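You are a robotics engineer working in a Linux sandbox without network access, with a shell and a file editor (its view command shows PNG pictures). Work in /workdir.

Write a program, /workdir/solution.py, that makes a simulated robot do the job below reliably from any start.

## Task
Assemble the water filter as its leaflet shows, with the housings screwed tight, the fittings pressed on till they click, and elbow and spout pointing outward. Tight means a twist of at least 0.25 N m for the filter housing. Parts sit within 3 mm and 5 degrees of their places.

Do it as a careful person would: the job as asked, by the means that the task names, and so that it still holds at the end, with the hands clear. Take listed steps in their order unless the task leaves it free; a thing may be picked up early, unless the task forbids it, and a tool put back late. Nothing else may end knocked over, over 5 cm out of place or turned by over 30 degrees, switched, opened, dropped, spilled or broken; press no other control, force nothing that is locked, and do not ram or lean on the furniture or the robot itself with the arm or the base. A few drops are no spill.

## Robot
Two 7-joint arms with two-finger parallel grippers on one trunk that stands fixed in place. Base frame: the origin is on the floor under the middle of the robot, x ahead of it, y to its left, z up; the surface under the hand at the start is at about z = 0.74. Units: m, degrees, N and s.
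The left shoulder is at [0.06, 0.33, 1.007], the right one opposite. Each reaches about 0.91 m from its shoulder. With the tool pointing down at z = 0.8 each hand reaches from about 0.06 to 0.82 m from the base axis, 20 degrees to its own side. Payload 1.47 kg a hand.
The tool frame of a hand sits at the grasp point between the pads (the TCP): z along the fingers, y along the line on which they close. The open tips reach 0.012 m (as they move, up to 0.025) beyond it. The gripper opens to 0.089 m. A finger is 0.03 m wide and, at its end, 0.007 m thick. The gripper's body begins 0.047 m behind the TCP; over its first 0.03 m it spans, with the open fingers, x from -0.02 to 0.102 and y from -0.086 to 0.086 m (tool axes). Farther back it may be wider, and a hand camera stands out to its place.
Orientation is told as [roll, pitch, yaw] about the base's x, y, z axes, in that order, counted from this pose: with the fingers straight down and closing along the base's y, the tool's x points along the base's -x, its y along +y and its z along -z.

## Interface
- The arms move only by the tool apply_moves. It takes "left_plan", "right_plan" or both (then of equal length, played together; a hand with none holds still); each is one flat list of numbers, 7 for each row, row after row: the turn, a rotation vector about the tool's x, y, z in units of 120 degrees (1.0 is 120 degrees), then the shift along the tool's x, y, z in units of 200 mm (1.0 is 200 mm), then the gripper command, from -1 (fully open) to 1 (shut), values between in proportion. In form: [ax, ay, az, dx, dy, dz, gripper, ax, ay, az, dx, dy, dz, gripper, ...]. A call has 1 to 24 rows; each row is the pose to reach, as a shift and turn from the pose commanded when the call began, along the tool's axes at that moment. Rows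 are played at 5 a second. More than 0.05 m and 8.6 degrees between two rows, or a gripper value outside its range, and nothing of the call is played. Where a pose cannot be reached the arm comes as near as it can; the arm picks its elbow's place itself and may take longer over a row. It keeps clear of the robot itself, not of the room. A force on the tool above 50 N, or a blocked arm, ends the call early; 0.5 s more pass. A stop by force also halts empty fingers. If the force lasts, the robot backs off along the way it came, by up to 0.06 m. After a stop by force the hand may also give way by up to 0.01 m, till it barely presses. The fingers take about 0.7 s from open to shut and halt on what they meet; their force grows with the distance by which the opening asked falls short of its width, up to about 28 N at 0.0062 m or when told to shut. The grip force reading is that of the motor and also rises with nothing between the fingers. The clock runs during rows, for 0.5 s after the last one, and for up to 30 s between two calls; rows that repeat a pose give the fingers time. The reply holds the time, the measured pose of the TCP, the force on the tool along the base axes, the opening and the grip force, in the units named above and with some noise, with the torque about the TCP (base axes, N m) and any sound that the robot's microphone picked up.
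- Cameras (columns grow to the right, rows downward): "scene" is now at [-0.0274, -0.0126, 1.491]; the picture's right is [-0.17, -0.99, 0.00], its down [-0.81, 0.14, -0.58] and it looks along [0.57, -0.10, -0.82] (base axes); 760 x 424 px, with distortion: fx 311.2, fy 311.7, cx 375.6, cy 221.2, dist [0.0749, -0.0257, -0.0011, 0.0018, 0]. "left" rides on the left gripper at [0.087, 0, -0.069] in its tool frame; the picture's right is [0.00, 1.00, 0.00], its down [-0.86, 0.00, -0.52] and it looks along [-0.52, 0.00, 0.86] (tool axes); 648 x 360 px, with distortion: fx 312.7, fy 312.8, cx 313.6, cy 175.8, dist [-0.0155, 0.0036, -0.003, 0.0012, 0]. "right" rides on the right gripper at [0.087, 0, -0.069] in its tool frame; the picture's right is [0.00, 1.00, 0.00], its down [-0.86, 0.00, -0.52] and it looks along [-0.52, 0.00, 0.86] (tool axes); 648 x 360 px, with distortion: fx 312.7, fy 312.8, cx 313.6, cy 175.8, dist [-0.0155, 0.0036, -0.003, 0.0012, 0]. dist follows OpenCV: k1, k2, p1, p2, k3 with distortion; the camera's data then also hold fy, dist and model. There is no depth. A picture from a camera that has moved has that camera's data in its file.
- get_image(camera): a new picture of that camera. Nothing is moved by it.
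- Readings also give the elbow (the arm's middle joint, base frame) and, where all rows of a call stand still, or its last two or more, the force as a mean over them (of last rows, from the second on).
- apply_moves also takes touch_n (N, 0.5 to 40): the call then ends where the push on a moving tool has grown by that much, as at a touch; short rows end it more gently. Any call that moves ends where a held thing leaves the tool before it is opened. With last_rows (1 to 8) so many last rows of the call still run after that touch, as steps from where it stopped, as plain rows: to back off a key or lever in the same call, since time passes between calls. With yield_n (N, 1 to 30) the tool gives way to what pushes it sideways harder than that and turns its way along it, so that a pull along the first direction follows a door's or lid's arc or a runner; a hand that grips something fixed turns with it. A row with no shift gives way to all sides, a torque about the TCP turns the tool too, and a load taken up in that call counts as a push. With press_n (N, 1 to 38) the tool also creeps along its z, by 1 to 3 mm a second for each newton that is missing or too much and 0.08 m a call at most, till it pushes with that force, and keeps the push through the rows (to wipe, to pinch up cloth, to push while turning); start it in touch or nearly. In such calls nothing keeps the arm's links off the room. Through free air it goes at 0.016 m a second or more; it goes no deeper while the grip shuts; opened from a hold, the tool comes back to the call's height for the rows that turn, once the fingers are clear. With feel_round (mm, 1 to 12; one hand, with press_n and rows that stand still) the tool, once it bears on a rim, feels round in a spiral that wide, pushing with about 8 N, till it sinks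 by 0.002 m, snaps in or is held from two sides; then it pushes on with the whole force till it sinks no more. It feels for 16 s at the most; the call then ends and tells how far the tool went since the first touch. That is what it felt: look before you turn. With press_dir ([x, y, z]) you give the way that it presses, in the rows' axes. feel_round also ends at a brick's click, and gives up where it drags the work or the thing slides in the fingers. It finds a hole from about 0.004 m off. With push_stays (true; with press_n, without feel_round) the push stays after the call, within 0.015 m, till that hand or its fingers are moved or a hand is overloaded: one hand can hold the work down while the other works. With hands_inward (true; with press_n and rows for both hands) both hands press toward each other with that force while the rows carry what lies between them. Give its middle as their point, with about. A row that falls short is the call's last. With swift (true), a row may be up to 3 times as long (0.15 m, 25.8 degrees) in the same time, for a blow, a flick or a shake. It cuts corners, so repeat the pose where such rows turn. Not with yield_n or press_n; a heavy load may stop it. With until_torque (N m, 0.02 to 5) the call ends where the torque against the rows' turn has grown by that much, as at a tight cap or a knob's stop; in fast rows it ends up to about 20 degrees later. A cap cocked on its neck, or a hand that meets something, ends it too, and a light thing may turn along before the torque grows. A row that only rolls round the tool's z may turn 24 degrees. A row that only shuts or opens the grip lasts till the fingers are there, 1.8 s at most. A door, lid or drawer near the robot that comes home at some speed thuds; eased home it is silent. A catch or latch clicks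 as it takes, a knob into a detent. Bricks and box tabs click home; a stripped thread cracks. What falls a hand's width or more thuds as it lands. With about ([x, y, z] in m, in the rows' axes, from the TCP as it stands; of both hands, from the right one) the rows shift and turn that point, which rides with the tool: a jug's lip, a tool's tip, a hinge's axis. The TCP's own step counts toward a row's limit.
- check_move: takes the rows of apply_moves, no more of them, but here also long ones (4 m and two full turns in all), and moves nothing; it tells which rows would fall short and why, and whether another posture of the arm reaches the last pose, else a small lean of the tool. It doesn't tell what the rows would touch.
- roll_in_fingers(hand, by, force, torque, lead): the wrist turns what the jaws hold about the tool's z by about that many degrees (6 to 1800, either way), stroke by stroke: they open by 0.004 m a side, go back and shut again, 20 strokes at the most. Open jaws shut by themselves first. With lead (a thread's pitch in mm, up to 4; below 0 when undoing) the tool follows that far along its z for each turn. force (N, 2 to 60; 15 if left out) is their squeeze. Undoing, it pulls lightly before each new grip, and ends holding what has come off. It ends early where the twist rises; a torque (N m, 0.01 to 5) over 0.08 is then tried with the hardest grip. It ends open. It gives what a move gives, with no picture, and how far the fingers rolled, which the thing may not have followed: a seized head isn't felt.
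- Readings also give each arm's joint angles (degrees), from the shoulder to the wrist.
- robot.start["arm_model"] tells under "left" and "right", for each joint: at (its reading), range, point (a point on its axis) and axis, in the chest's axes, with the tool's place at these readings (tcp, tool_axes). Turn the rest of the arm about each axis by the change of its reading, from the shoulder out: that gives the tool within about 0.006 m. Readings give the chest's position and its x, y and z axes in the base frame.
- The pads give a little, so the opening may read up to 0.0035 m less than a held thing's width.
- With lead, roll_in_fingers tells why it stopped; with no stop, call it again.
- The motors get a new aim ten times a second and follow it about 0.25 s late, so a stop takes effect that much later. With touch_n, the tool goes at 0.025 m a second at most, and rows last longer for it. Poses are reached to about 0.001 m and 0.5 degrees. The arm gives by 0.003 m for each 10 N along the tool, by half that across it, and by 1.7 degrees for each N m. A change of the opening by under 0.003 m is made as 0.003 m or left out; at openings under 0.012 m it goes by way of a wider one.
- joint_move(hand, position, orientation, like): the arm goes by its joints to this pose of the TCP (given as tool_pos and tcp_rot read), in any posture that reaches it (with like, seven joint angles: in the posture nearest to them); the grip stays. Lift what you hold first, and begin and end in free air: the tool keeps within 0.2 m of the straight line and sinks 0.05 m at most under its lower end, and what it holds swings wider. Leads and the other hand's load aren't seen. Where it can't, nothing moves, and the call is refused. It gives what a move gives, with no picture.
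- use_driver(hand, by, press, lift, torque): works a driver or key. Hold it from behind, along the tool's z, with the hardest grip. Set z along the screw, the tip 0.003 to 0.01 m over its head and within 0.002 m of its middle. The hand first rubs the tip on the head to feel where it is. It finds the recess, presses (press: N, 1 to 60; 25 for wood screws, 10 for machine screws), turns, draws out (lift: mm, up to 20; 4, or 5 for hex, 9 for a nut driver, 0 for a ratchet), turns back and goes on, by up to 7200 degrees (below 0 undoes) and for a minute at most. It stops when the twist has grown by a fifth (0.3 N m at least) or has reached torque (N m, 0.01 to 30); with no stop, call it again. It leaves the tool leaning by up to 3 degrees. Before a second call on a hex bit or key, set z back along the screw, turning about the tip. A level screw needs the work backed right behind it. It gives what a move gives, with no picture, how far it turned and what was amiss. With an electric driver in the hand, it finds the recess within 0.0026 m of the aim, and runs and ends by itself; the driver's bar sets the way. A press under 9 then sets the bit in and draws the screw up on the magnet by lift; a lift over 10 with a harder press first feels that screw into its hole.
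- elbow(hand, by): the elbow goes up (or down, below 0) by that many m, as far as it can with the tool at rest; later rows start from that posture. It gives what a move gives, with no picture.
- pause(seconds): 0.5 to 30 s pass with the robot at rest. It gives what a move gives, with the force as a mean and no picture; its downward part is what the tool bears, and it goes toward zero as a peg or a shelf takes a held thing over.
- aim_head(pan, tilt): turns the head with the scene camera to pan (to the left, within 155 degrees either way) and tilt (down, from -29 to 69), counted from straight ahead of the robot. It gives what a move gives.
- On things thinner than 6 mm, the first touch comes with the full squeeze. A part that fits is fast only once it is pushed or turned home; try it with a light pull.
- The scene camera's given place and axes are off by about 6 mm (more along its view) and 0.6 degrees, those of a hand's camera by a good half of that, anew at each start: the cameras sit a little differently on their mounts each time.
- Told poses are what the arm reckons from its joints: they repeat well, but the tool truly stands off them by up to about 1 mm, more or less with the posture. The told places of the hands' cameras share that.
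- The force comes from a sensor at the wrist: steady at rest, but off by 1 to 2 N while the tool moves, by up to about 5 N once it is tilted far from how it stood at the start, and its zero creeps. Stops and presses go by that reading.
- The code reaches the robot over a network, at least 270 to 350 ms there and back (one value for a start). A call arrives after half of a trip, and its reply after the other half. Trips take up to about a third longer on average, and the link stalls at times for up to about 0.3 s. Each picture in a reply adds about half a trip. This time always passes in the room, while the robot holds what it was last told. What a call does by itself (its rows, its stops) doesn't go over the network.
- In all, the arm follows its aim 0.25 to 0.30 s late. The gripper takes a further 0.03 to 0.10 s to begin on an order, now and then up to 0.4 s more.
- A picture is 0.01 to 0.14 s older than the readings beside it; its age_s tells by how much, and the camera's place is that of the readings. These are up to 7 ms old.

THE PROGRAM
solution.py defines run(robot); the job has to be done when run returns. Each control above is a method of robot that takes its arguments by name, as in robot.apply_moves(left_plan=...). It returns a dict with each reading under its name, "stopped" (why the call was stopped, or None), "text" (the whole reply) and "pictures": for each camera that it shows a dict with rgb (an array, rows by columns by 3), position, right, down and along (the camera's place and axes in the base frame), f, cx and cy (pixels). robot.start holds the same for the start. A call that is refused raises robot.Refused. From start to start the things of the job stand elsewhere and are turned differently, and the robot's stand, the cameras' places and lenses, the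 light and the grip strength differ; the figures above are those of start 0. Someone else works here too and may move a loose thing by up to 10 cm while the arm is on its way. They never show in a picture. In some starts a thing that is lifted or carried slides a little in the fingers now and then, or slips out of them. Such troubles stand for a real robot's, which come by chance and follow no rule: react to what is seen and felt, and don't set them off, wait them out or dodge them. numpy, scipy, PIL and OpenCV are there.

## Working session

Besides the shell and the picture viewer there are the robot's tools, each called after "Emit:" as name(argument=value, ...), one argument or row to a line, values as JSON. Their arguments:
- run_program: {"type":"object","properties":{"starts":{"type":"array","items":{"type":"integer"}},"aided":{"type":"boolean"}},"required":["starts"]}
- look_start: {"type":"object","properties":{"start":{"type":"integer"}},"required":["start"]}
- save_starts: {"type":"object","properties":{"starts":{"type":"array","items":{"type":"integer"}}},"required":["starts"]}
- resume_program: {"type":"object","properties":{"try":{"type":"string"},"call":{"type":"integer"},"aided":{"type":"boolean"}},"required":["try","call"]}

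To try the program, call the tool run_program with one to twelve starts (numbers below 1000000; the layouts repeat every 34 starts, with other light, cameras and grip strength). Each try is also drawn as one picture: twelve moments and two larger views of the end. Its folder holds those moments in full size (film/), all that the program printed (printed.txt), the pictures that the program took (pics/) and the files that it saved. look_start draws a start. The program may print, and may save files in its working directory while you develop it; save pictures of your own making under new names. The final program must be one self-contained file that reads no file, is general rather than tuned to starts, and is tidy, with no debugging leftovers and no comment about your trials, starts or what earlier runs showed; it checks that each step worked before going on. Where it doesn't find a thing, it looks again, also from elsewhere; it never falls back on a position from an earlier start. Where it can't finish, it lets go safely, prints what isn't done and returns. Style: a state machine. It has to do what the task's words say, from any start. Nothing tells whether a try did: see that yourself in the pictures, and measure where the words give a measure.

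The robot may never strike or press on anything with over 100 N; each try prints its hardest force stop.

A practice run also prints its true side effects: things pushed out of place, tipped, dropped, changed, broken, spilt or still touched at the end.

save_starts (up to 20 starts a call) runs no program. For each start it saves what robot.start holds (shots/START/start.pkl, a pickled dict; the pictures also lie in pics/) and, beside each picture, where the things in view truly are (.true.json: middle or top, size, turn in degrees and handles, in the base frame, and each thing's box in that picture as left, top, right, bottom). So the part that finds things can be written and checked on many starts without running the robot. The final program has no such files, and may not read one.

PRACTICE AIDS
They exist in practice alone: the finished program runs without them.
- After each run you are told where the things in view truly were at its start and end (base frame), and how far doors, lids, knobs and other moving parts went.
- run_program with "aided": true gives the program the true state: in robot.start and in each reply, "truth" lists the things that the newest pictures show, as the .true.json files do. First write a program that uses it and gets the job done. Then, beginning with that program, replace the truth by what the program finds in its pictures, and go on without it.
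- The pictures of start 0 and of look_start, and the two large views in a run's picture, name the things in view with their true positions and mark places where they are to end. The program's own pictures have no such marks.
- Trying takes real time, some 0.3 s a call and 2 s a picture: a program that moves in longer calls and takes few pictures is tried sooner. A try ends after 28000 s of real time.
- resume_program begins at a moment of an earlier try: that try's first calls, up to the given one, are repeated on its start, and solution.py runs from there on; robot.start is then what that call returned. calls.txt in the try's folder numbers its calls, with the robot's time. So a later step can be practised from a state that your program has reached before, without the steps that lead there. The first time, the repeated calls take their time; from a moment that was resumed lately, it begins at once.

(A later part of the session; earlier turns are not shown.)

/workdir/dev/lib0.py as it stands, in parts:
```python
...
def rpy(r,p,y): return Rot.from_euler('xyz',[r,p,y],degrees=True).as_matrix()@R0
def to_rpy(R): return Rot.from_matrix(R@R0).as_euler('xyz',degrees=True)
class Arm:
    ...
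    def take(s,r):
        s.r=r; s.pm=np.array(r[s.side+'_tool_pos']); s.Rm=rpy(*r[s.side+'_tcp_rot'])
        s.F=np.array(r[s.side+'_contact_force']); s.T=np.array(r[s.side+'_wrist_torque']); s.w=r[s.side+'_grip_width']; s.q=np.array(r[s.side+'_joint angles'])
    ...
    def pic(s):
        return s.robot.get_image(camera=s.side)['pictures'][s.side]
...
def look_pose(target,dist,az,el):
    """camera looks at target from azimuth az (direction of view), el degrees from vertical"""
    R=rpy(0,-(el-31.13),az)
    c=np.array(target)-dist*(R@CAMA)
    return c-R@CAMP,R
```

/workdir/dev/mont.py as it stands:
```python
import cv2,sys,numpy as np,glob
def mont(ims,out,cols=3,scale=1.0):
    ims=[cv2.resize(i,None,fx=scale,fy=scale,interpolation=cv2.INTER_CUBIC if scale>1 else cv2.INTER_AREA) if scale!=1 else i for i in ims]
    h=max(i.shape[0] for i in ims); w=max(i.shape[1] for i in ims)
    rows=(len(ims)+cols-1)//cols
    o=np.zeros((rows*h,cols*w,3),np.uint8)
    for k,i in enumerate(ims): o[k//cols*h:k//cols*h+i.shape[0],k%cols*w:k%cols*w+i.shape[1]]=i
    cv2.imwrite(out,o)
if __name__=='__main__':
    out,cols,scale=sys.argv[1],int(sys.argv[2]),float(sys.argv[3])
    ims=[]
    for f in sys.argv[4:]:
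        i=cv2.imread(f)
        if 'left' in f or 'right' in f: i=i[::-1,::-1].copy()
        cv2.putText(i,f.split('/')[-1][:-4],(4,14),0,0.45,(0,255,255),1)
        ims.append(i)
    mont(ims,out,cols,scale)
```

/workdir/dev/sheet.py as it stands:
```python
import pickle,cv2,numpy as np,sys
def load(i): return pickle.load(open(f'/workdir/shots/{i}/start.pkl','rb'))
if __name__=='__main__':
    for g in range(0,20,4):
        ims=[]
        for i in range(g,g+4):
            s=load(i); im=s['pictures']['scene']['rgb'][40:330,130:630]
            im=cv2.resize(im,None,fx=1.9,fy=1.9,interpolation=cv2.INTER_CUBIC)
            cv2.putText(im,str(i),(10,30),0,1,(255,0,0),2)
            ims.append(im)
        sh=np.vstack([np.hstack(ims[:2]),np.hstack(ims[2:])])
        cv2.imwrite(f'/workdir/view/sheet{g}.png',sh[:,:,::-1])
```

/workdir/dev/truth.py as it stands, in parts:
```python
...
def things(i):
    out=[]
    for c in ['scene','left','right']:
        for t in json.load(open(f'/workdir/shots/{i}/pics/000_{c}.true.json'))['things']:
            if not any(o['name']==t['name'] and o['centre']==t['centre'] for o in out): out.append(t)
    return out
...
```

View /workdir/view/a.png

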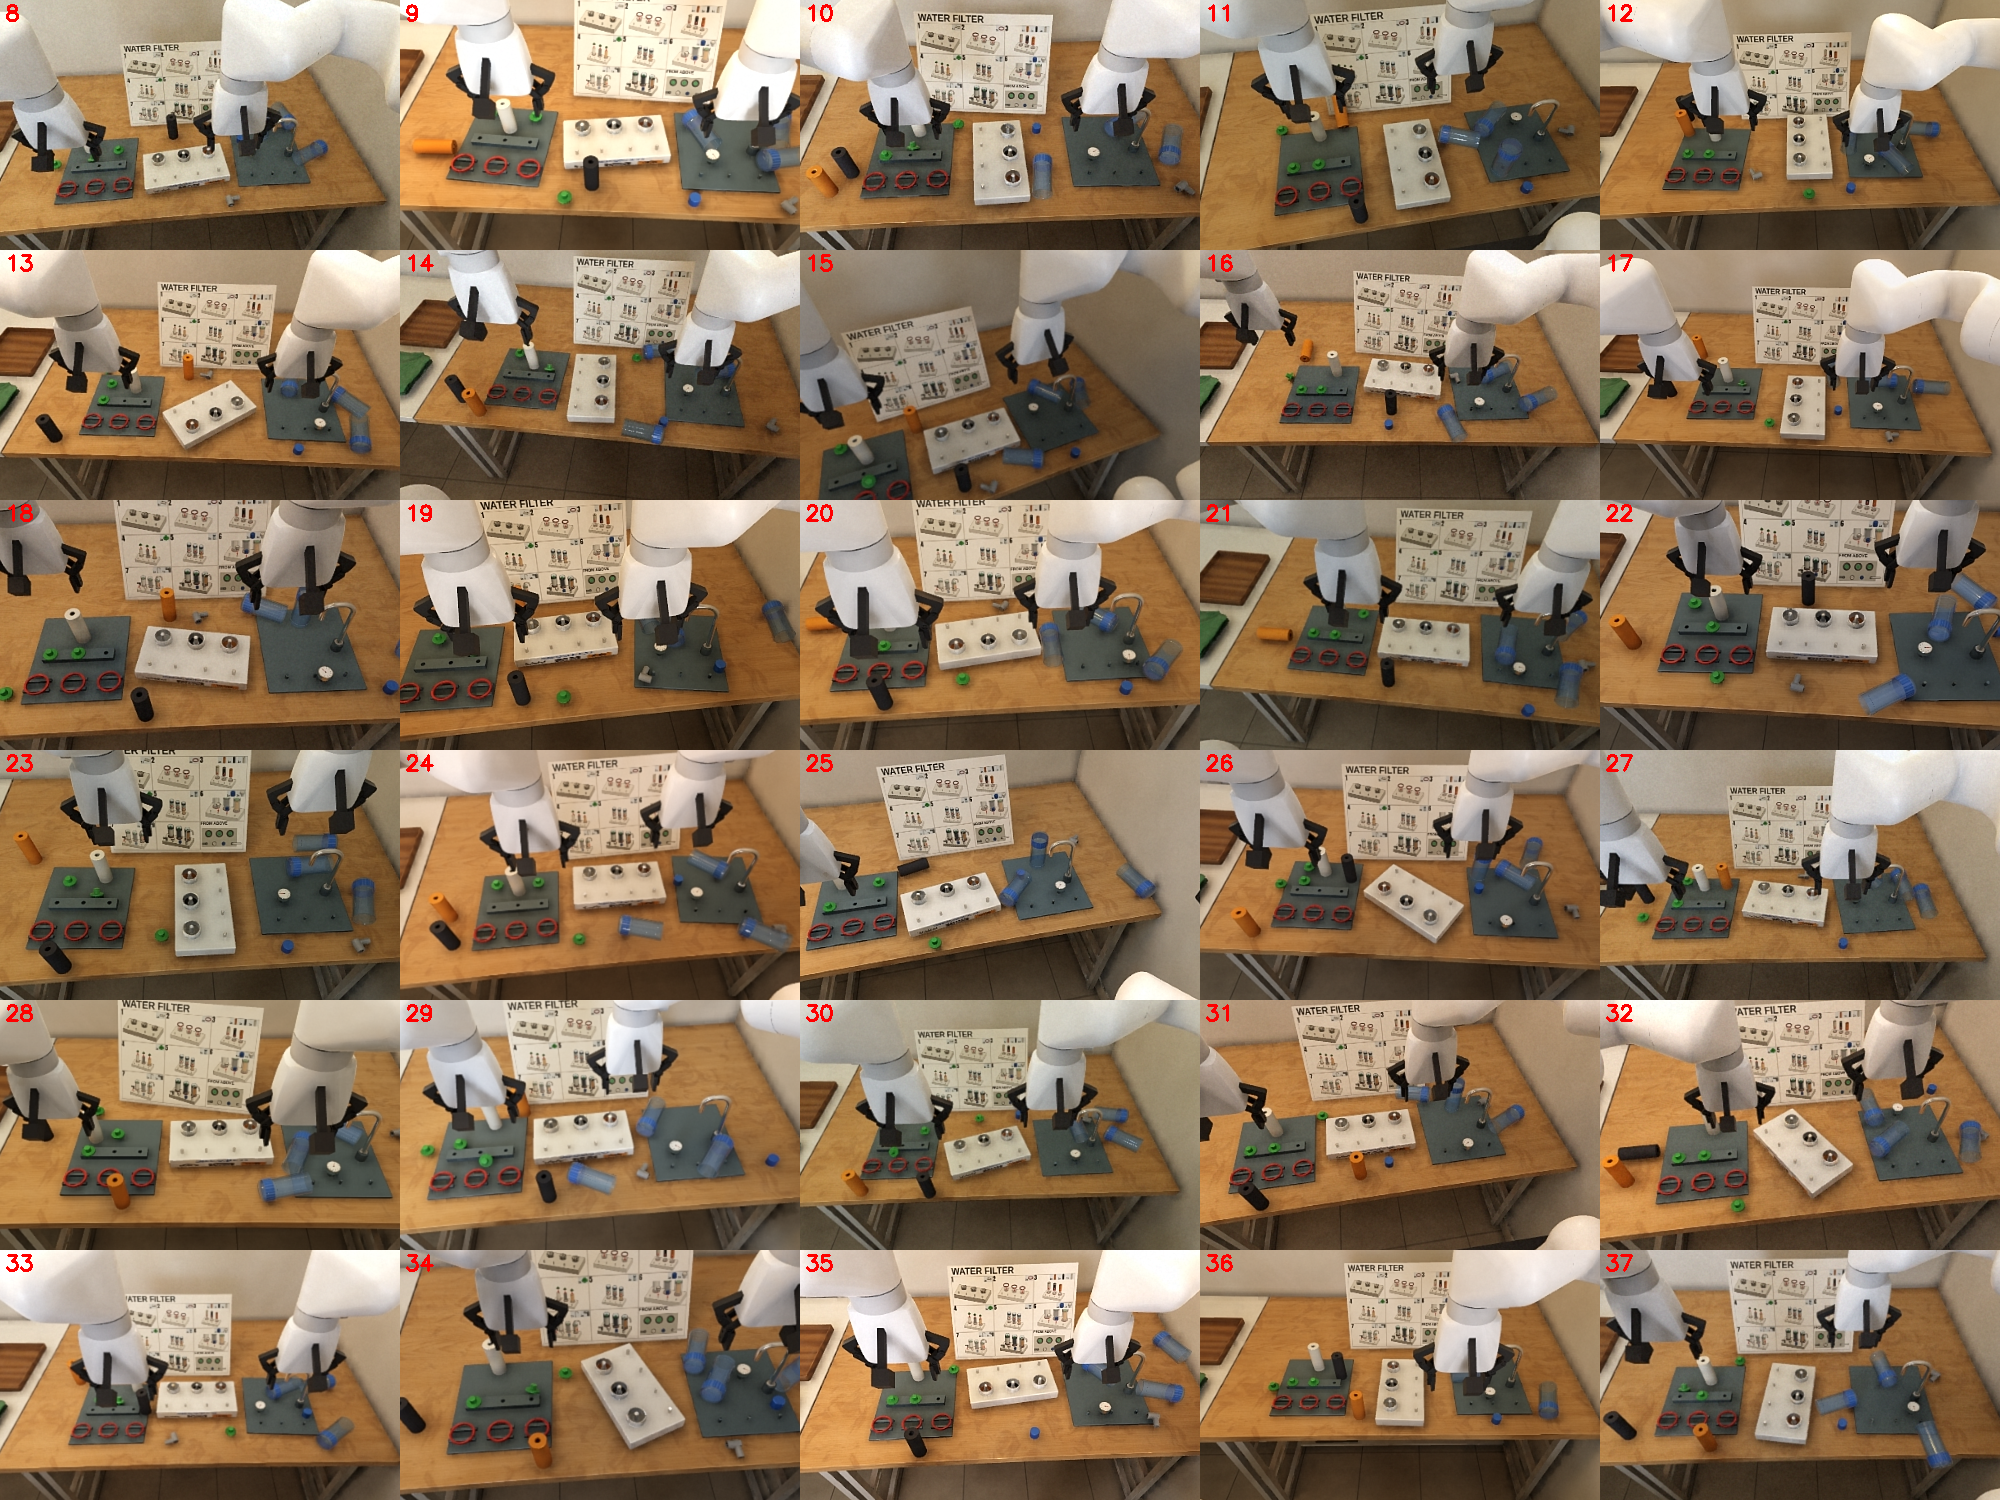

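```bash
cd /workdir; cat > dev/lib1.py <<'E'
class Log:
    """wraps the robot, keeps every reply for offline study"""
    def __init__(s,robot): s.robot=robot; s.start=robot.start; s.Refused=robot.Refused; s.log=[('start',{},robot.start)]
    def __getattr__(s,n):
        f=getattr(s.robot,n)
        def g(**kw):
            r=f(**kw); s.log.append((n,kw,r)); return r
        return g
    def save(s): pickle.dump(s.log,open('log.pkl','wb'))
E
cat > dev/kin.py <<'E'
import numpy as np
from scipy.spatial.transform import Rotation as Rot
class Kin:
    def __init__(s,start,side):
        m=start['arm_model'][side]
        s.at=np.radians(m['at']); s.lim=np.radians(m['range'])
        c=np.array(start['chest position'])
        s.pt=np.array(m['point'])+c; s.ax=np.array(m['axis']); s.ax/=np.linalg.norm(s.ax,axis=1)[:,None]
        s.tcp=np.array(m['tcp'])+c; s.R=np.array(m['tool_axes']).T
    def fk(s,q):
        q=np.atleast_2d(q); n=len(q); R=np.tile(np.eye(3),(n,1,1)); t=np.zeros((n,3)); P=[];A=[]
        for j in range(7):
            P.append(R@s.pt[j]+t); A.append(R@s.ax[j])
            Rj=Rot.from_rotvec(np.outer(q[:,j]-s.at[j],s.ax[j])).as_matrix()
            t=t+np.einsum('nij,nj->ni',R,s.pt[j]-Rj@s.pt[j]); R=R@Rj
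        return R@s.tcp+t,R@s.R,np.stack(P,1),np.stack(A,1)
    def ik(s,p,R,q0,it=60):
        q=np.array(q0,float)[None].copy()
        for i in range(it):
            pp,RR,P,A=s.fk(q)
            e=np.r_[p-pp[0],Rot.from_matrix(R@RR[0].T).as_rotvec()*0.3]
            J=np.vstack([np.cross(A[0],pp[0]-P[0]).T,A[0].T*0.3])
            Jp=J.T@np.linalg.inv(J@J.T+1e-4*np.eye(6))
            z=np.zeros(7); z[2]=-q[0,2]*0.3*(i<it-10)
            dq=Jp@e+(np.eye(7)-Jp@J)@z
            q[0]+=dq*min(1,0.4/np.abs(dq).max()); q[0]=np.clip(q[0],s.lim[:,0]+.02,s.lim[:,1]-.02)
        return q[0],np.linalg.norm(e)
E
python3 - <<'E'
import sys; sys.path.insert(0,'dev')
from sheet import *; from kin import *; from truth import things
np.set_printoptions(precision=4,suppress=True,linewidth=150)
for i in (0,5):
  s=load(i)
  for side in ('left','right'):
    k=Kin(s,side); p,R,P,A=k.fk(np.zeros(7)); print(side,p,R[0].ravel()); print(np.hstack([P[0],A[0]]))
print(sorted((t['name'],t['centre']) for t in things(1))==sorted((t['name'],t['centre']) for t in things(35)))
for i in range(0,40,3):
    s=load(i); print(i,[(c,p['f'],p['cx'],p['cy'],p['rgb'].shape[:2]) for c,p in s['pictures'].items()],s['pictures']['scene']['position'], s['pictures']['left']['dist'])
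    for side in ('left','right'):
        R=Rot.from_euler('xyz',s[side+'_tcp_rot'],degrees=True).as_matrix()@np.diag([-1,1,-1]); p=s['pictures'][side]
        print('     ',R.T@(p['position']-s[side+'_tool_pos']),R.T@p['along'],R.T@p['right'])
E
```

```text
left [[-0.0407  0.3301  1.8895]] [-1. -0.  0.  0. -1.  0.  0.  0.  1.]
[[ 0.0603  0.3301  1.0071  0.      0.     -1.    ]
 [ 0.0603  0.3301  1.0071  0.0001  1.      0.    ]
 [ 0.0603  0.3301  1.3001  0.0001 -0.     -1.    ]
 [ 0.1128  0.3301  1.3001  0.      1.     -0.    ]
 [ 0.0353  0.3301  1.6427  0.      0.     -1.    ]
 [ 0.0353  0.3301  1.6427  0.      1.      0.    ]
 [-0.0407  0.3301  1.7398 -0.     -0.     -1.    ]]
right [[-0.0407 -0.3299  1.8895]] [-1.      0.0002  0.0001 -0.0002 -1.     -0.      0.0001 -0.      1.    ]
[[ 0.0603 -0.3299  1.0071  0.      0.      1.    ]
 [ 0.0603 -0.3299  1.0071 -0.0001  1.      0.    ]
 [ 0.0603 -0.3299  1.3001  0.0001 -0.      1.    ]
 [ 0.1128 -0.3299  1.3001 -0.0002  1.     -0.    ]
 [ 0.0353 -0.3299  1.6427  0.      0.      1.    ]
 [ 0.0353 -0.3299  1.6427 -0.0002  1.     -0.    ]
 [-0.0407 -0.3299  1.7397  0.0001 -0.      1.    ]]
left [[-0.0411  0.3301  1.8894]] [-1.     -0.0001 -0.0001  0.0001 -1.      0.0001 -0.0001  0.0001  1.    ]
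[[ 0.06    0.3301  1.0071  0.      0.     -1.    ]
 [ 0.06    0.3301  1.0071  0.      1.      0.    ]
 [ 0.0601  0.3301  1.3001  0.     -0.     -1.    ]
 [ 0.1125  0.3301  1.3001  0.0001  1.     -0.    ]
 [ 0.0349  0.3301  1.6426  0.0001 -0.0001 -1.    ]
 [ 0.0349  0.3301  1.6426  0.0001  1.     -0.0001]
 [-0.0411  0.3301  1.7396  0.0001 -0.0001 -1.    ]]
right [[-0.0409 -0.3299  1.8895]] [-1.  0.  0. -0. -1. -0.  0. -0.  1.]
[[ 0.06   -0.3299  1.0071  0.      0.      1.    ]
 [ 0.06   -0.3299  1.0071 -0.0001  1.      0.    ]
 [ 0.06   -0.3299  1.3001  0.0001  0.      1.    ]
 [ 0.1125 -0.3298  1.3001  0.      1.      0.    ]
 [ 0.035  -0.3299  1.6427  0.0001 -0.0001  1.    ]
 [ 0.035  -0.3299  1.6427  0.0001  1.      0.    ]
 [-0.0409 -0.3299  1.7397  0.     -0.      1.    ]]
True
0 [('scene', 311.2, 375.6, 221.2, (424, 760)), ('right', 312.7, 313.6, 175.8, (360, 648)), ('left', 312.7, 313.6, 175.8, (360, 648))] [-0.0274 -0.0126  1.491 ] [-0.0155  0.0036 -0.003   0.0012  0.    ]
      [ 0.0875 -0.0003 -0.07  ] [-0.5172  0.0004  0.8559] [-0.0006  1.     -0.0009]
      [ 0.0863 -0.0001 -0.0695] [-0.517   0.0009  0.8561] [-0.0001  1.     -0.001 ]
3 [('scene', 270.6, 375.6, 221.2, (424, 760)), ('right', 312.7, 313.6, 175.8, (360, 648)), ('left', 312.7, 313.6, 175.8, (360, 648))] [-0.0272 -0.0002  1.4901] [-0.0155  0.0036 -0.003   0.0012  0.    ]
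      [ 0.0872 -0.0012 -0.0697] [-0.5154 -0.0004  0.857 ] [-0.0006  1.      0.0002]
      [ 0.0864  0.0004 -0.0697] [-0.5149 -0.0006  0.8572] [-0.0006  1.      0.0003]
6 [('scene', 314.1, 375.6, 221.2, (424, 760)), ('right', 312.7, 313.6, 175.8, (360, 648)), ('left', 312.7, 313.6, 175.8, (360, 648))] [-0.0223 -0.0059  1.4965] [-0.0155  0.0036 -0.003   0.0012  0.    ]
      [ 0.087   0.0001 -0.0695] [-0.5167 -0.      0.8562] [0.0013 1.     0.0008]
      [ 0.0865 -0.     -0.0695] [-0.5169 -0.0009  0.856 ] [0.0003 1.     0.0012]
9 [('scene', 351.8, 375.6, 221.2, (424, 760)), ('right', 312.7, 313.6, 175.8, (360, 648)), ('left', 312.7, 313.6, 175.8, (360, 648))] [-0.0225  0.0026  1.496 ] [-0.0155  0.0036 -0.003   0.0012  0.    ]
      [ 0.0868  0.0008 -0.0698] [-0.5168  0.0027  0.856 ] [ 0.0017  1.     -0.0021]
      [ 0.0867 -0.0002 -0.0694] [-0.5176  0.0021  0.8557] [ 0.0014  1.     -0.0016]
12 [('scene', 277.5, 375.6, 221.2, (424, 760)), ('right', 312.7, 313.6, 175.8, (360, 648)), ('left', 312.7, 313.6, 175.8, (360, 648))] [-0.0216 -0.0029  1.4972] [-0.0155  0.0036 -0.003   0.0012  0.    ]
      [ 0.0864  0.0008 -0.0696] [-0.5175  0.0001  0.8557] [-0.0006  1.     -0.0004]
      [ 0.0871 -0.0001 -0.0696] [-0.517  -0.0003  0.856 ] [0.0004 1.     0.0007]
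15 [('scene', 278.0, 375.6, 221.2, (424, 760)), ('right', 312.7, 313.6, 175.8, (360, 648)), ('left', 312.7, 313.6, 175.8, (360, 648))] [-0.0251 -0.031   1.5007] [-0.0155  0.0036 -0.003   0.0012  0.    ]
      [ 0.0863 -0.001  -0.0694] [-0.5183 -0.0011  0.8552] [-0.0005  1.      0.0009]
      [ 0.0868  0.0006 -0.0696] [-0.5181 -0.0007  0.8553] [-0.0003  1.      0.0006]
18 [('scene', 345.7, 375.6, 221.2, (424, 760)), ('right', 312.7, 313.6, 175.8, (360, 648)), ('left', 312.7, 313.6, 175.8, (360, 648))] [-0.0264 -0.0031  1.491 ] [-0.0155  0.0036 -0.003   0.0012  0.    ]
      [ 0.0865  0.0008 -0.0698] [-0.5167 -0.001   0.8561] [0.0006 1.     0.0015]
      [ 0.0866 -0.0003 -0.0698] [-0.5164 -0.0002  0.8563] [0.0005 1.     0.0006]
21 [('scene', 291.4, 375.6, 221.2, (424, 760)), ('right', 312.7, 313.6, 175.8, (360, 648)), ('left', 312.7, 313.6, 175.8, (360, 648))] [-0.0256  0.0079  1.4924] [-0.0155  0.0036 -0.003   0.0012  0.    ]
      [ 0.0872  0.0007 -0.0695] [-0.5157 -0.0005  0.8568] [-0.0014  1.     -0.0003]
      [ 0.0867 -0.0004 -0.0697] [-0.5159  0.0003  0.8567] [-0.0005  1.     -0.0005]
24 [('scene', 294.3, 375.6, 221.2, (424, 760)), ('right', 312.7, 313.6, 175.8, (360, 648)), ('left', 312.7, 313.6, 175.8, (360, 648))] [-0.0257 -0.0088  1.4924] [-0.0155  0.0036 -0.003   0.0012  0.    ]
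      [ 0.0876  0.0001 -0.0698] [-0.5173  0.0009  0.8558] [ 0.0006  1.     -0.0007]
      [ 0.0864 -0.     -0.0696] [-0.5182 -0.0005  0.8553] [-0.0002  1.      0.0005]
27 [('scene', 277.5, 375.6, 221.2, (424, 760)), ('right', 312.7, 313.6, 175.8, (360, 648)), ('left', 312.7, 313.6, 175.8, (360, 648))] [-0.0205 -0.0015  1.4987] [-0.0155  0.0036 -0.003   0.0012  0.    ]
      [ 0.0877  0.0001 -0.0697] [-0.5161 -0.0009  0.8566] [0.0007 1.     0.0015]
      [ 0.0865  0.     -0.0695] [-0.5164 -0.0012  0.8564] [0.0001 1.     0.0014]
30 [('scene', 264.3, 375.6, 221.2, (424, 760)), ('right', 312.7, 313.6, 175.8, (360, 648)), ('left', 312.7, 313.6, 175.8, (360, 648))] [-0.0229 -0.0021  1.4953] [-0.0155  0.0036 -0.003   0.0012  0.    ]
      [ 0.0875 -0.0008 -0.07  ] [-0.5164 -0.0015  0.8563] [-0.0013  1.      0.0011]
      [ 0.0866  0.0003 -0.0698] [-0.5173 -0.0021  0.8559] [-0.0018  1.      0.0013]
33 [('scene', 270.9, 375.6, 221.2, (424, 760)), ('right', 312.7, 313.6, 175.8, (360, 648)), ('left', 312.7, 313.6, 175.8, (360, 648))] [-0.0202 -0.0017  1.4991] [-0.0155  0.0036 -0.003   0.0012  0.    ]
      [ 0.0857  0.     -0.0699] [-0.5165 -0.0013  0.8562] [-0.0018  1.      0.0005]
      [ 0.0872  0.0001 -0.07  ] [-0.5167 -0.0011  0.8561] [-0.0013  1.      0.0005]
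36 [('scene', 298.1, 375.6, 221.2, (424, 760)), ('right', 312.7, 313.6, 175.8, (360, 648)), ('left', 312.7, 313.6, 175.8, (360, 648))] [-0.0197  0.0004  1.5   ] [-0.0155  0.0036 -0.003   0.0012  0.    ]
      [ 0.0856 -0.     -0.0699] [-0.5164  0.0016  0.8563] [-0.0002  1.     -0.0019]
      [ 0.0871  0.0004 -0.0697] [-0.517  -0.0002  0.856 ] [-0.0017  1.     -0.0008]
39 [('scene', 309.4, 375.6, 221.2, (424, 760)), ('right', 312.7, 313.6, 175.8, (360, 648)), ('left', 312.7, 313.6, 175.8, (360, 648))] [-0.026  -0.0108  1.4923] [-0.0155  0.0036 -0.003   0.0012  0.    ]
      [ 0.086  -0.0002 -0.0693] [-0.5167  0.0007  0.8562] [0.0012 1.     0.    ]
      [ 0.0868  0.0001 -0.0695] [-0.517   0.0003  0.856 ] [0.0012 1.     0.0003]
```

```bash
cd /workdir; cat > dev/lib2.py <<'E'
def best_ik(k,p,R):
    best=None
    for q1 in (0.,):
      for q7 in (-2.5,-1.,0.5,2.):
        side=np.sign(k.pt[0,1]); az=np.arctan2(p[1]-k.pt[0,1],p[0]-k.pt[0,0])
        q,e=k.ik(p,R,[-side*az,0,0,1.8,0,1.3,q7])
        c=e*1000+abs(q[2])+0.3*abs(q[4])+5*max(0,abs(q[6])-2.9)
        if best is None or c<best[0]: best=(c,q,e)
    return best[1],best[2]
def jm(A,p,R,verbose=True):
    q,e=best_ik(A.k,np.array(p,float),R); t0=A.r['time_s']; t=time.time()
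    try: r=A.robot.joint_move(hand=A.side,position=[float(x) for x in p],orientation=[float(x) for x in to_rpy(R)],like=[float(x) for x in np.degrees(q)])
    except A.robot.Refused as ex:
        print('REFUSED',ex,np.round(p,3),to_rpy(R).round(),np.degrees(q).round(),e); return None
    A.take(r); A.p=np.array(p,float); A.R=R
    if verbose: print(A.side,'jm err',((A.pm-p)*1000).round(1),np.degrees(Rot.from_matrix(A.Rm@R.T).as_rotvec()).round(2),'q',np.degrees(q).round(),'dq',(A.q-np.degrees(q)).round(),'t',r['time_s'],round(time.time()-t,1),r['stopped'])
    return r
def arms(robot):
    out=[]
    for s in ('left','right'):
        A=Arm(robot,s); A.k=Kin(robot.start,s); out.append(A)
    return out
E
cat > dev/e3.py <<'E'
def run(robot):
    robot=Log(robot); L,Rr=arms(robot); t0=time.time()
    def shot(A,tgt,d,az,el):
        p,R=look_pose(tgt,d,az,el)
        if jm(A,p,R): A.pic()
    r=jm(Rr,[0.25,-0.55,1.15],rpy(0,0,0)); print(r['text'])
    for A,s in ((L,1),(Rr,-1)):
        for tgt,az,el in [([0.42,0.42],0,20),([0.72,0.42],0,30),([0.70,0.12],-30,30),([0.42,0.10],-20,15),([0.55,0.02],-90,30),([0.55,0.22],170,25)]:
            shot(A,[tgt[0],s*tgt[1],0.74],0.42,s*az,el)
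        if s==1:
            for tgt,d,az,el in [([0.57,0.005,0.78],0.27,0,25),([0.57,0.005,0.78],0.27,-90,35),([0.57,0.05,0.78],0.25,180,30),([0.6,0.09,0.78],0.2,0,50)]: shot(A,tgt,d,az,el)
            jm(A,[0.45,0.15,1.05],rpy(0,0,0))
        jm(A,[0.25,s*0.55,1.15],rpy(0,0,0))
    robot.get_image(camera='scene')
    print(time.time()-t0)
    robot.save()
E
cat > dev/mk.sh <<'E'
cd /workdir/dev; cat lib0.py lib1.py kin.py lib2.py "$@" > ../solution.py
E
sh dev/mk.sh e3.py
```

```text
(no output)
```

Emit:
run_program(
  starts=[31],
  aided=true,
)

```text
start 31: the program ran to its end; ended at 98 s after 37 calls; force stops 3, the hardest at 50 N; side effects: none; picture: runs/006_start31/film.png
truly, at the start (base frame, m): filter base middle [0.57, 0.005, 0.771], turned -90.0 degrees; sealing ring middle [0.47, 0.392, 0.758], turned -90.0 degrees; sediment cartridge middle [0.63, 0.308, 0.798], turned 67.0 degrees; cartridge plug middle [0.555, 0.375, 0.765], turned -90.0 degrees; sealing ring middle [0.47, 0.305, 0.758], turned -90.0 degrees; carbon cartridge middle [0.377, 0.33, 0.79], turned 46.0 degrees; cartridge plug middle [0.555, 0.305, 0.765], turned -90.0 degrees; sealing ring middle [0.47, 0.218, 0.758], turned -90.0 degrees; resin cartridge middle [0.428, 0.049, 0.79], turned 2.0 degrees; cartridge plug middle [0.677, 0.16, 0.755], turned 176.0 degrees; filter housing middle [0.547, -0.455, 0.772], turned -90.0 degrees; filter housing middle [0.65, -0.295, 0.81], turned -90.0 degrees; filter housing middle [0.719, -0.168, 0.772], turned -17.0 degrees; inlet elbow middle [0.642, -0.411, 0.755], turned 30.0 degrees; pressure gauge middle [0.465, -0.295, 0.765], turned -90.0 degrees; flow knob middle [0.452, -0.042, 0.752], turned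 -151.0 degrees
truly, at the end (base frame, m): filter base middle [0.57, 0.005, 0.771], turned -90.0 degrees; sealing ring middle [0.47, 0.392, 0.758], turned -90.0 degrees; sediment cartridge middle [0.63, 0.308, 0.798], turned 67.0 degrees; cartridge plug middle [0.555, 0.375, 0.765], turned -90.0 degrees; sealing ring middle [0.47, 0.305, 0.758], turned -90.0 degrees; carbon cartridge middle [0.377, 0.33, 0.79], turned 46.0 degrees; cartridge plug middle [0.555, 0.305, 0.765], turned -90.0 degrees; sealing ring middle [0.47, 0.218, 0.758], turned -90.0 degrees; resin cartridge middle [0.428, 0.049, 0.79], turned 2.0 degrees; cartridge plug middle [0.677, 0.16, 0.755], turned 176.0 degrees; filter housing middle [0.547, -0.455, 0.772], turned -90.0 degrees; filter housing middle [0.65, -0.295, 0.81], turned -90.0 degrees; filter housing middle [0.719, -0.168, 0.772], turned -17.0 degrees; inlet elbow middle [0.642, -0.411, 0.755], turned 30.0 degrees; pressure gauge middle [0.465, -0.295, 0.765], turned -90.0 degrees; flow knob middle [0.452, -0.042, 0.752], turned -151.0 degrees
2 ] q [ 21.   9.   0.  95.  -1.  76. 111.] dq [-0.  0.  0. -0. -0.  0. -0.] t 35.7 3.7 None
left jm err [ 0.2 -0.   0.1] [-0.01 -0.07  0.1 ] q [12. 20.  0. 81. -0. 73.  2.] dq [-2. -0.  2. -0. -1.  0.  1.] t 39.4 2.1 None
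left jm err [-0.1 -0.2 -0.2] [ 0.2  -0.03  0.08] q [  33.   26.   -0.   85.    3.   74. -148.] dq [-2.  0.  2. -0. -1.  0.  1.] t 44.0 2.5 None
left jm err [-0.6 -0.  -0.3] [-0.33 -0.1  -0.19] q [ 26.  20.  -0.  97.   4.  62. 114.] dq [ 2. -0. -2.  0.  1. -0. -1.] t 50.8 4.5 None
left jm err [ 0.1  0.9 -0.2] [-0.1   0.13 -0.  ] q [27. 30.  0. 84. -1. 66. 27.] dq [-1.  0.  1. -0. -0.  0.  0.] t 54.2 2.0 None
left jm err [ 0.2  0.5 -0.3] [-0.09  0.07 -0.03] q [  28.   12.   -0.  124.  -19.   28. -137.] dq [-5.  0.  5. -0. -2.  0.  1.] t 59.0 2.7 None
left jm err [-0.4  0.8  0.1] [ 0.2 -0.1 -0.1] q [  25.  -10.    0.  114.    0.   76. -155.] dq [-0. -0.  0.  0. -0.  0.  0.] t 61.7 1.2 None
left jm err [ 0.2  0.1 -0.2] [-0.2 -0.1 -0.2] q [-49. -33.   0. 117.   0.  97. 131.] dq [-1. -0.  0. -0.  0.  0. -0.] t 68.4 3.7 None
right jm err [ -88.9 -120.6   99.8] [-3.93 -9.95  1.03] q [-15. -25.   0. 126.  -3.  90. 165.] dq [-32. -10.   2.  -7.   0.   5. -31.] t 69.7 1.1 stopped (right hand): the force on the tool passed its limit at 50 N (the readings are from after the stop); the commanded pose is now the measured one
right jm err [-327.6 -120.7  117.3] [-4.2  -0.34  0.37] q [ -9.  14.  -0.  89.  -0.  79. 171.] dq [-37. -48.   2.  29.  -2.  15. -35.] t 71.5 1.0 stopped (right hand): the force on the tool passed its limit at 50 N (the readings are from after the stop); the commanded pose is now the measured one
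right jm err [ 0.1  0.7 -0.4] [0.04 0.33 0.1 ] q [ 16.  16.  -0.  86.  -0.  79. 166.] dq [ 1.  0. -1. -0.  0.  0. -0.] t 74.4 2.0 None
right jm err [ 0.3 -0.1 -0.2] [ 0.16  0.13 -0.16] q [  32.   -5.   -0.  106.    3.   95. -168.] dq [-0.  0.  0. -0.  0.  0.  0.] t 82.5 5.3 None
right jm err [ 0.2 -0.6 -0.7] [-0.07  0.1  -0.1 ] q [ 21.   9.   0.  95.  -1.  76. 111.] dq [-0.  0.  0. -0. -0.  0.  0.] t 89.6 4.8 None
right jm err [-0.2 -0.1 -0.4] [-0.18 -0.1  -0.02] q [12. 20.  0. 81. -0. 74.  2.] dq [-1. -0.  1.  0. -1. -0.  0.] t 93.3 2.2 None
right jm err [35.3  9.4  4.6] [-3.01  0.62 14.62] q [-49. -33.   0. 117.   0.  97. 131.] dq [ 5.  2.  2. -1. -1. -2. -8.] t 97.3 1.9 stopped (right hand): the force on the tool passed its limit at 50 N (the readings are from after the stop); the commanded pose is now the measured one
74.84837818145752
```

```bash
cd /workdir; d=$(ls -d runs/* | tail -1); echo $d; ls $d; cat $d/printed.txt | cut -c1-220
```

```text
runs/006_start31
calls.txt
film
film.png
log.pkl
pics
printed.txt
solution.py
right jm err [7.5 9.7 2.9] [-3.63  1.52  2.45] q [-49. -33.   0. 117.   0.  97. 131.] dq [ 1. -2.  2.  1. -2. -1.  1.] t 6.3 3.5 None
time_s: 6.3
left_tool_pos: [0.3874, 0.2551, 1.0674]
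left_tcp_rot: [-0.1, 0.0, 0.0]
left_contact_force: [0.0, -0.1, -0.1]
left_wrist_torque: [0.02, 0.01, 0.0]
left_grip_width: 0.0889
left_grasp_force: 0.0
left_joint angles: [34.6, -29.5, -16.5, 126.7, -8.1, 81.8, -158.6]
left_elbow: [-0.0138, 0.399, 1.287]
right_tool_pos: [0.2575, -0.5403, 1.1529]
right_tcp_rot: [-3.6, 1.6, 2.4]
right_contact_force: [12.7, 23.2, 3.0]
right_wrist_torque: [-1.86, 0.87, 1.02]
right_grip_width: 0.0876
right_grasp_force: 0.1
right_joint angles: [-48.0, -34.9, 2.5, 117.7, -2.1, 95.5, 131.4]
right_elbow: [-0.0221, -0.236, 1.2769]
chest position: [0.0003, 0.0008, 1.007]
chest axes: [[1.0, 0.0, -0.0005], [0.0, 1.0, -0.0009], [0.0005, 0.0009, 1.0]]
head pan, tilt: [-9.7, 54.6]
left jm err [0.1 0.  0.3] [ 0.   -0.13  0.2 ] q [-15. -25.   0. 126.  -3.  90. 165.] dq [-1. -0.  1.  0.  0.  0. -0.] t 14.5 4.6 None
left jm err [-0.3  1.   0.6] [-0.1  -0.13 -0.1 ] q [ -9.  14.  -0.  89.  -0.  79. 171.] dq [ 0. -0. -0.  0.  0. -0. -0.] t 17.7 1.9 None
left jm err [-1.1 -0.2  0.1] [ 0.04  0.06 -0.1 ] q [ 16.  16.  -0.  86.  -0.  79. 166.] dq [ 1. -0. -0.  0.  0.  0. -0.] t 19.7 1.3 None
left jm err [0.4 0.  0.2] [ 0.17 -0.09 -0.16] q [  32.   -5.   -0.  106.    3.   95. -168.] dq [-8.  0.  8. -0.  0.  0. -0.] t 28.6 4.8 None
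left jm err [ 0.3 -0.3 -0. ] [-0.13  0.1  -0.2 ] q [ 21.   9.   0.  95.  -1.  76. 111.] dq [-0.  0.  0. -0. -0.  0. -0.] t 35.7 3.7 None
left jm err [ 0.2 -0.   0.1] [-0.01 -0.07  0.1 ] q [12. 20.  0. 81. -0. 73.  2.] dq [-2. -0.  2. -0. -1.  0.  1.] t 39.4 2.1 None
left jm err [-0.1 -0.2 -0.2] [ 0.2  -0.03  0.08] q [  33.   26.   -0.   85.    3.   74. -148.] dq [-2.  0.  2. -0. -1.  0.  1.] t 44.0 2.5 None
left jm err [-0.6 -0.  -0.3] [-0.33 -0.1  -0.19] q [ 26.  20.  -0.  97.   4.  62. 114.] dq [ 2. -0. -2.  0.  1. -0. -1.] t 50.8 4.5 None
left jm err [ 0.1  0.9 -0.2] [-0.1   0.13 -0.  ] q [27. 30.  0. 84. -1. 66. 27.] dq [-1.  0.  1. -0. -0.  0.  0.] t 54.2 2.0 None
left jm err [ 0.2  0.5 -0.3] [-0.09  0.07 -0.03] q [  28.   12.   -0.  124.  -19.   28. -137.] dq [-5.  0.  5. -0. -2.  0.  1.] t 59.0 2.7 None
left jm err [-0.4  0.8  0.1] [ 0.2 -0.1 -0.1] q [  25.  -10.    0.  114.    0.   76. -155.] dq [-0. -0.  0.  0. -0.  0.  0.] t 61.7 1.2 None
left jm err [ 0.2  0.1 -0.2] [-0.2 -0.1 -0.2] q [-49. -33.   0. 117.   0.  97. 131.] dq [-1. -0.  0. -0.  0.  0. -0.] t 68.4 3.7 None
right jm err [ -88.9 -120.6   99.8] [-3.93 -9.95  1.03] q [-15. -25.   0. 126.  -3.  90. 165.] dq [-32. -10.   2.  -7.   0.   5. -31.] t 69.7 1.1 stopped (right hand): the force on the tool passed its limit at 50 N (the 
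right jm err [-327.6 -120.7  117.3] [-4.2  -0.34  0.37] q [ -9.  14.  -0.  89.  -0.  79. 171.] dq [-37. -48.   2.  29.  -2.  15. -35.] t 71.5 1.0 stopped (right hand): the force on the tool passed its limit at 50 N (the 
right jm err [ 0.1  0.7 -0.4] [0.04 0.33 0.1 ] q [ 16.  16.  -0.  86.  -0.  79. 166.] dq [ 1.  0. -1. -0.  0.  0. -0.] t 74.4 2.0 None
right jm err [ 0.3 -0.1 -0.2] [ 0.16  0.13 -0.16] q [  32.   -5.   -0.  106.    3.   95. -168.] dq [-0.  0.  0. -0.  0.  0.  0.] t 82.5 5.3 None
right jm err [ 0.2 -0.6 -0.7] [-0.07  0.1  -0.1 ] q [ 21.   9.   0.  95.  -1.  76. 111.] dq [-0.  0.  0. -0. -0.  0.  0.] t 89.6 4.8 None
right jm err [-0.2 -0.1 -0.4] [-0.18 -0.1  -0.02] q [12. 20.  0. 81. -0. 74.  2.] dq [-1. -0.  1.  0. -1. -0.  0.] t 93.3 2.2 None
right jm err [35.3  9.4  4.6] [-3.01  0.62 14.62] q [-49. -33.   0. 117.   0.  97. 131.] dq [ 5.  2.  2. -1. -1. -2. -8.] t 97.3 1.9 stopped (right hand): the force on the tool passed its limit at 50 N (the readings are 
74.84837818145752
```

```bash
cd /workdir; ls runs/006_start31/film runs/006_start31/pics | tr '\n' ' '; P=runs/006_start31; python3 dev/mont.py view/a.png 2 1.2 $P/pics/000_scene.png $(ls $P/pics/*scene.png | tail -1) $(ls $P/film/* | sed -n '2p;9p')
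```

```text
runs/006_start31/film: 00_0s.png 01_6s.png 02_20s.png 03_29s.png 04_36s.png 05_51s.png 06_59s.png 07_74s.png 08_83s.png 09_90s.png 10_98s.png 11_98s.png  runs/006_start31/pics: 000_left.json 000_left.png 000_right.json 000_right.png 000_scene.json 000_scene.png 005_left.json 005_left.png 007_left.json 007_left.png 010_left.json 010_left.png 013_left.json 013_left.png 016_left.json 016_left.png 018_left.json 018_left.png 021_left.json 021_left.png 024_left.json 024_left.png 026_left.json 026_left.png 029_left.json 029_left.png 034_right.json 034_right.png 036_right.json 036_right.png 039_right.json 039_right.png 042_right.json 042_right.png 045_right.json 045_right.png 047_right.json 047_right.png 050_scene.json 050_scene.png 
```

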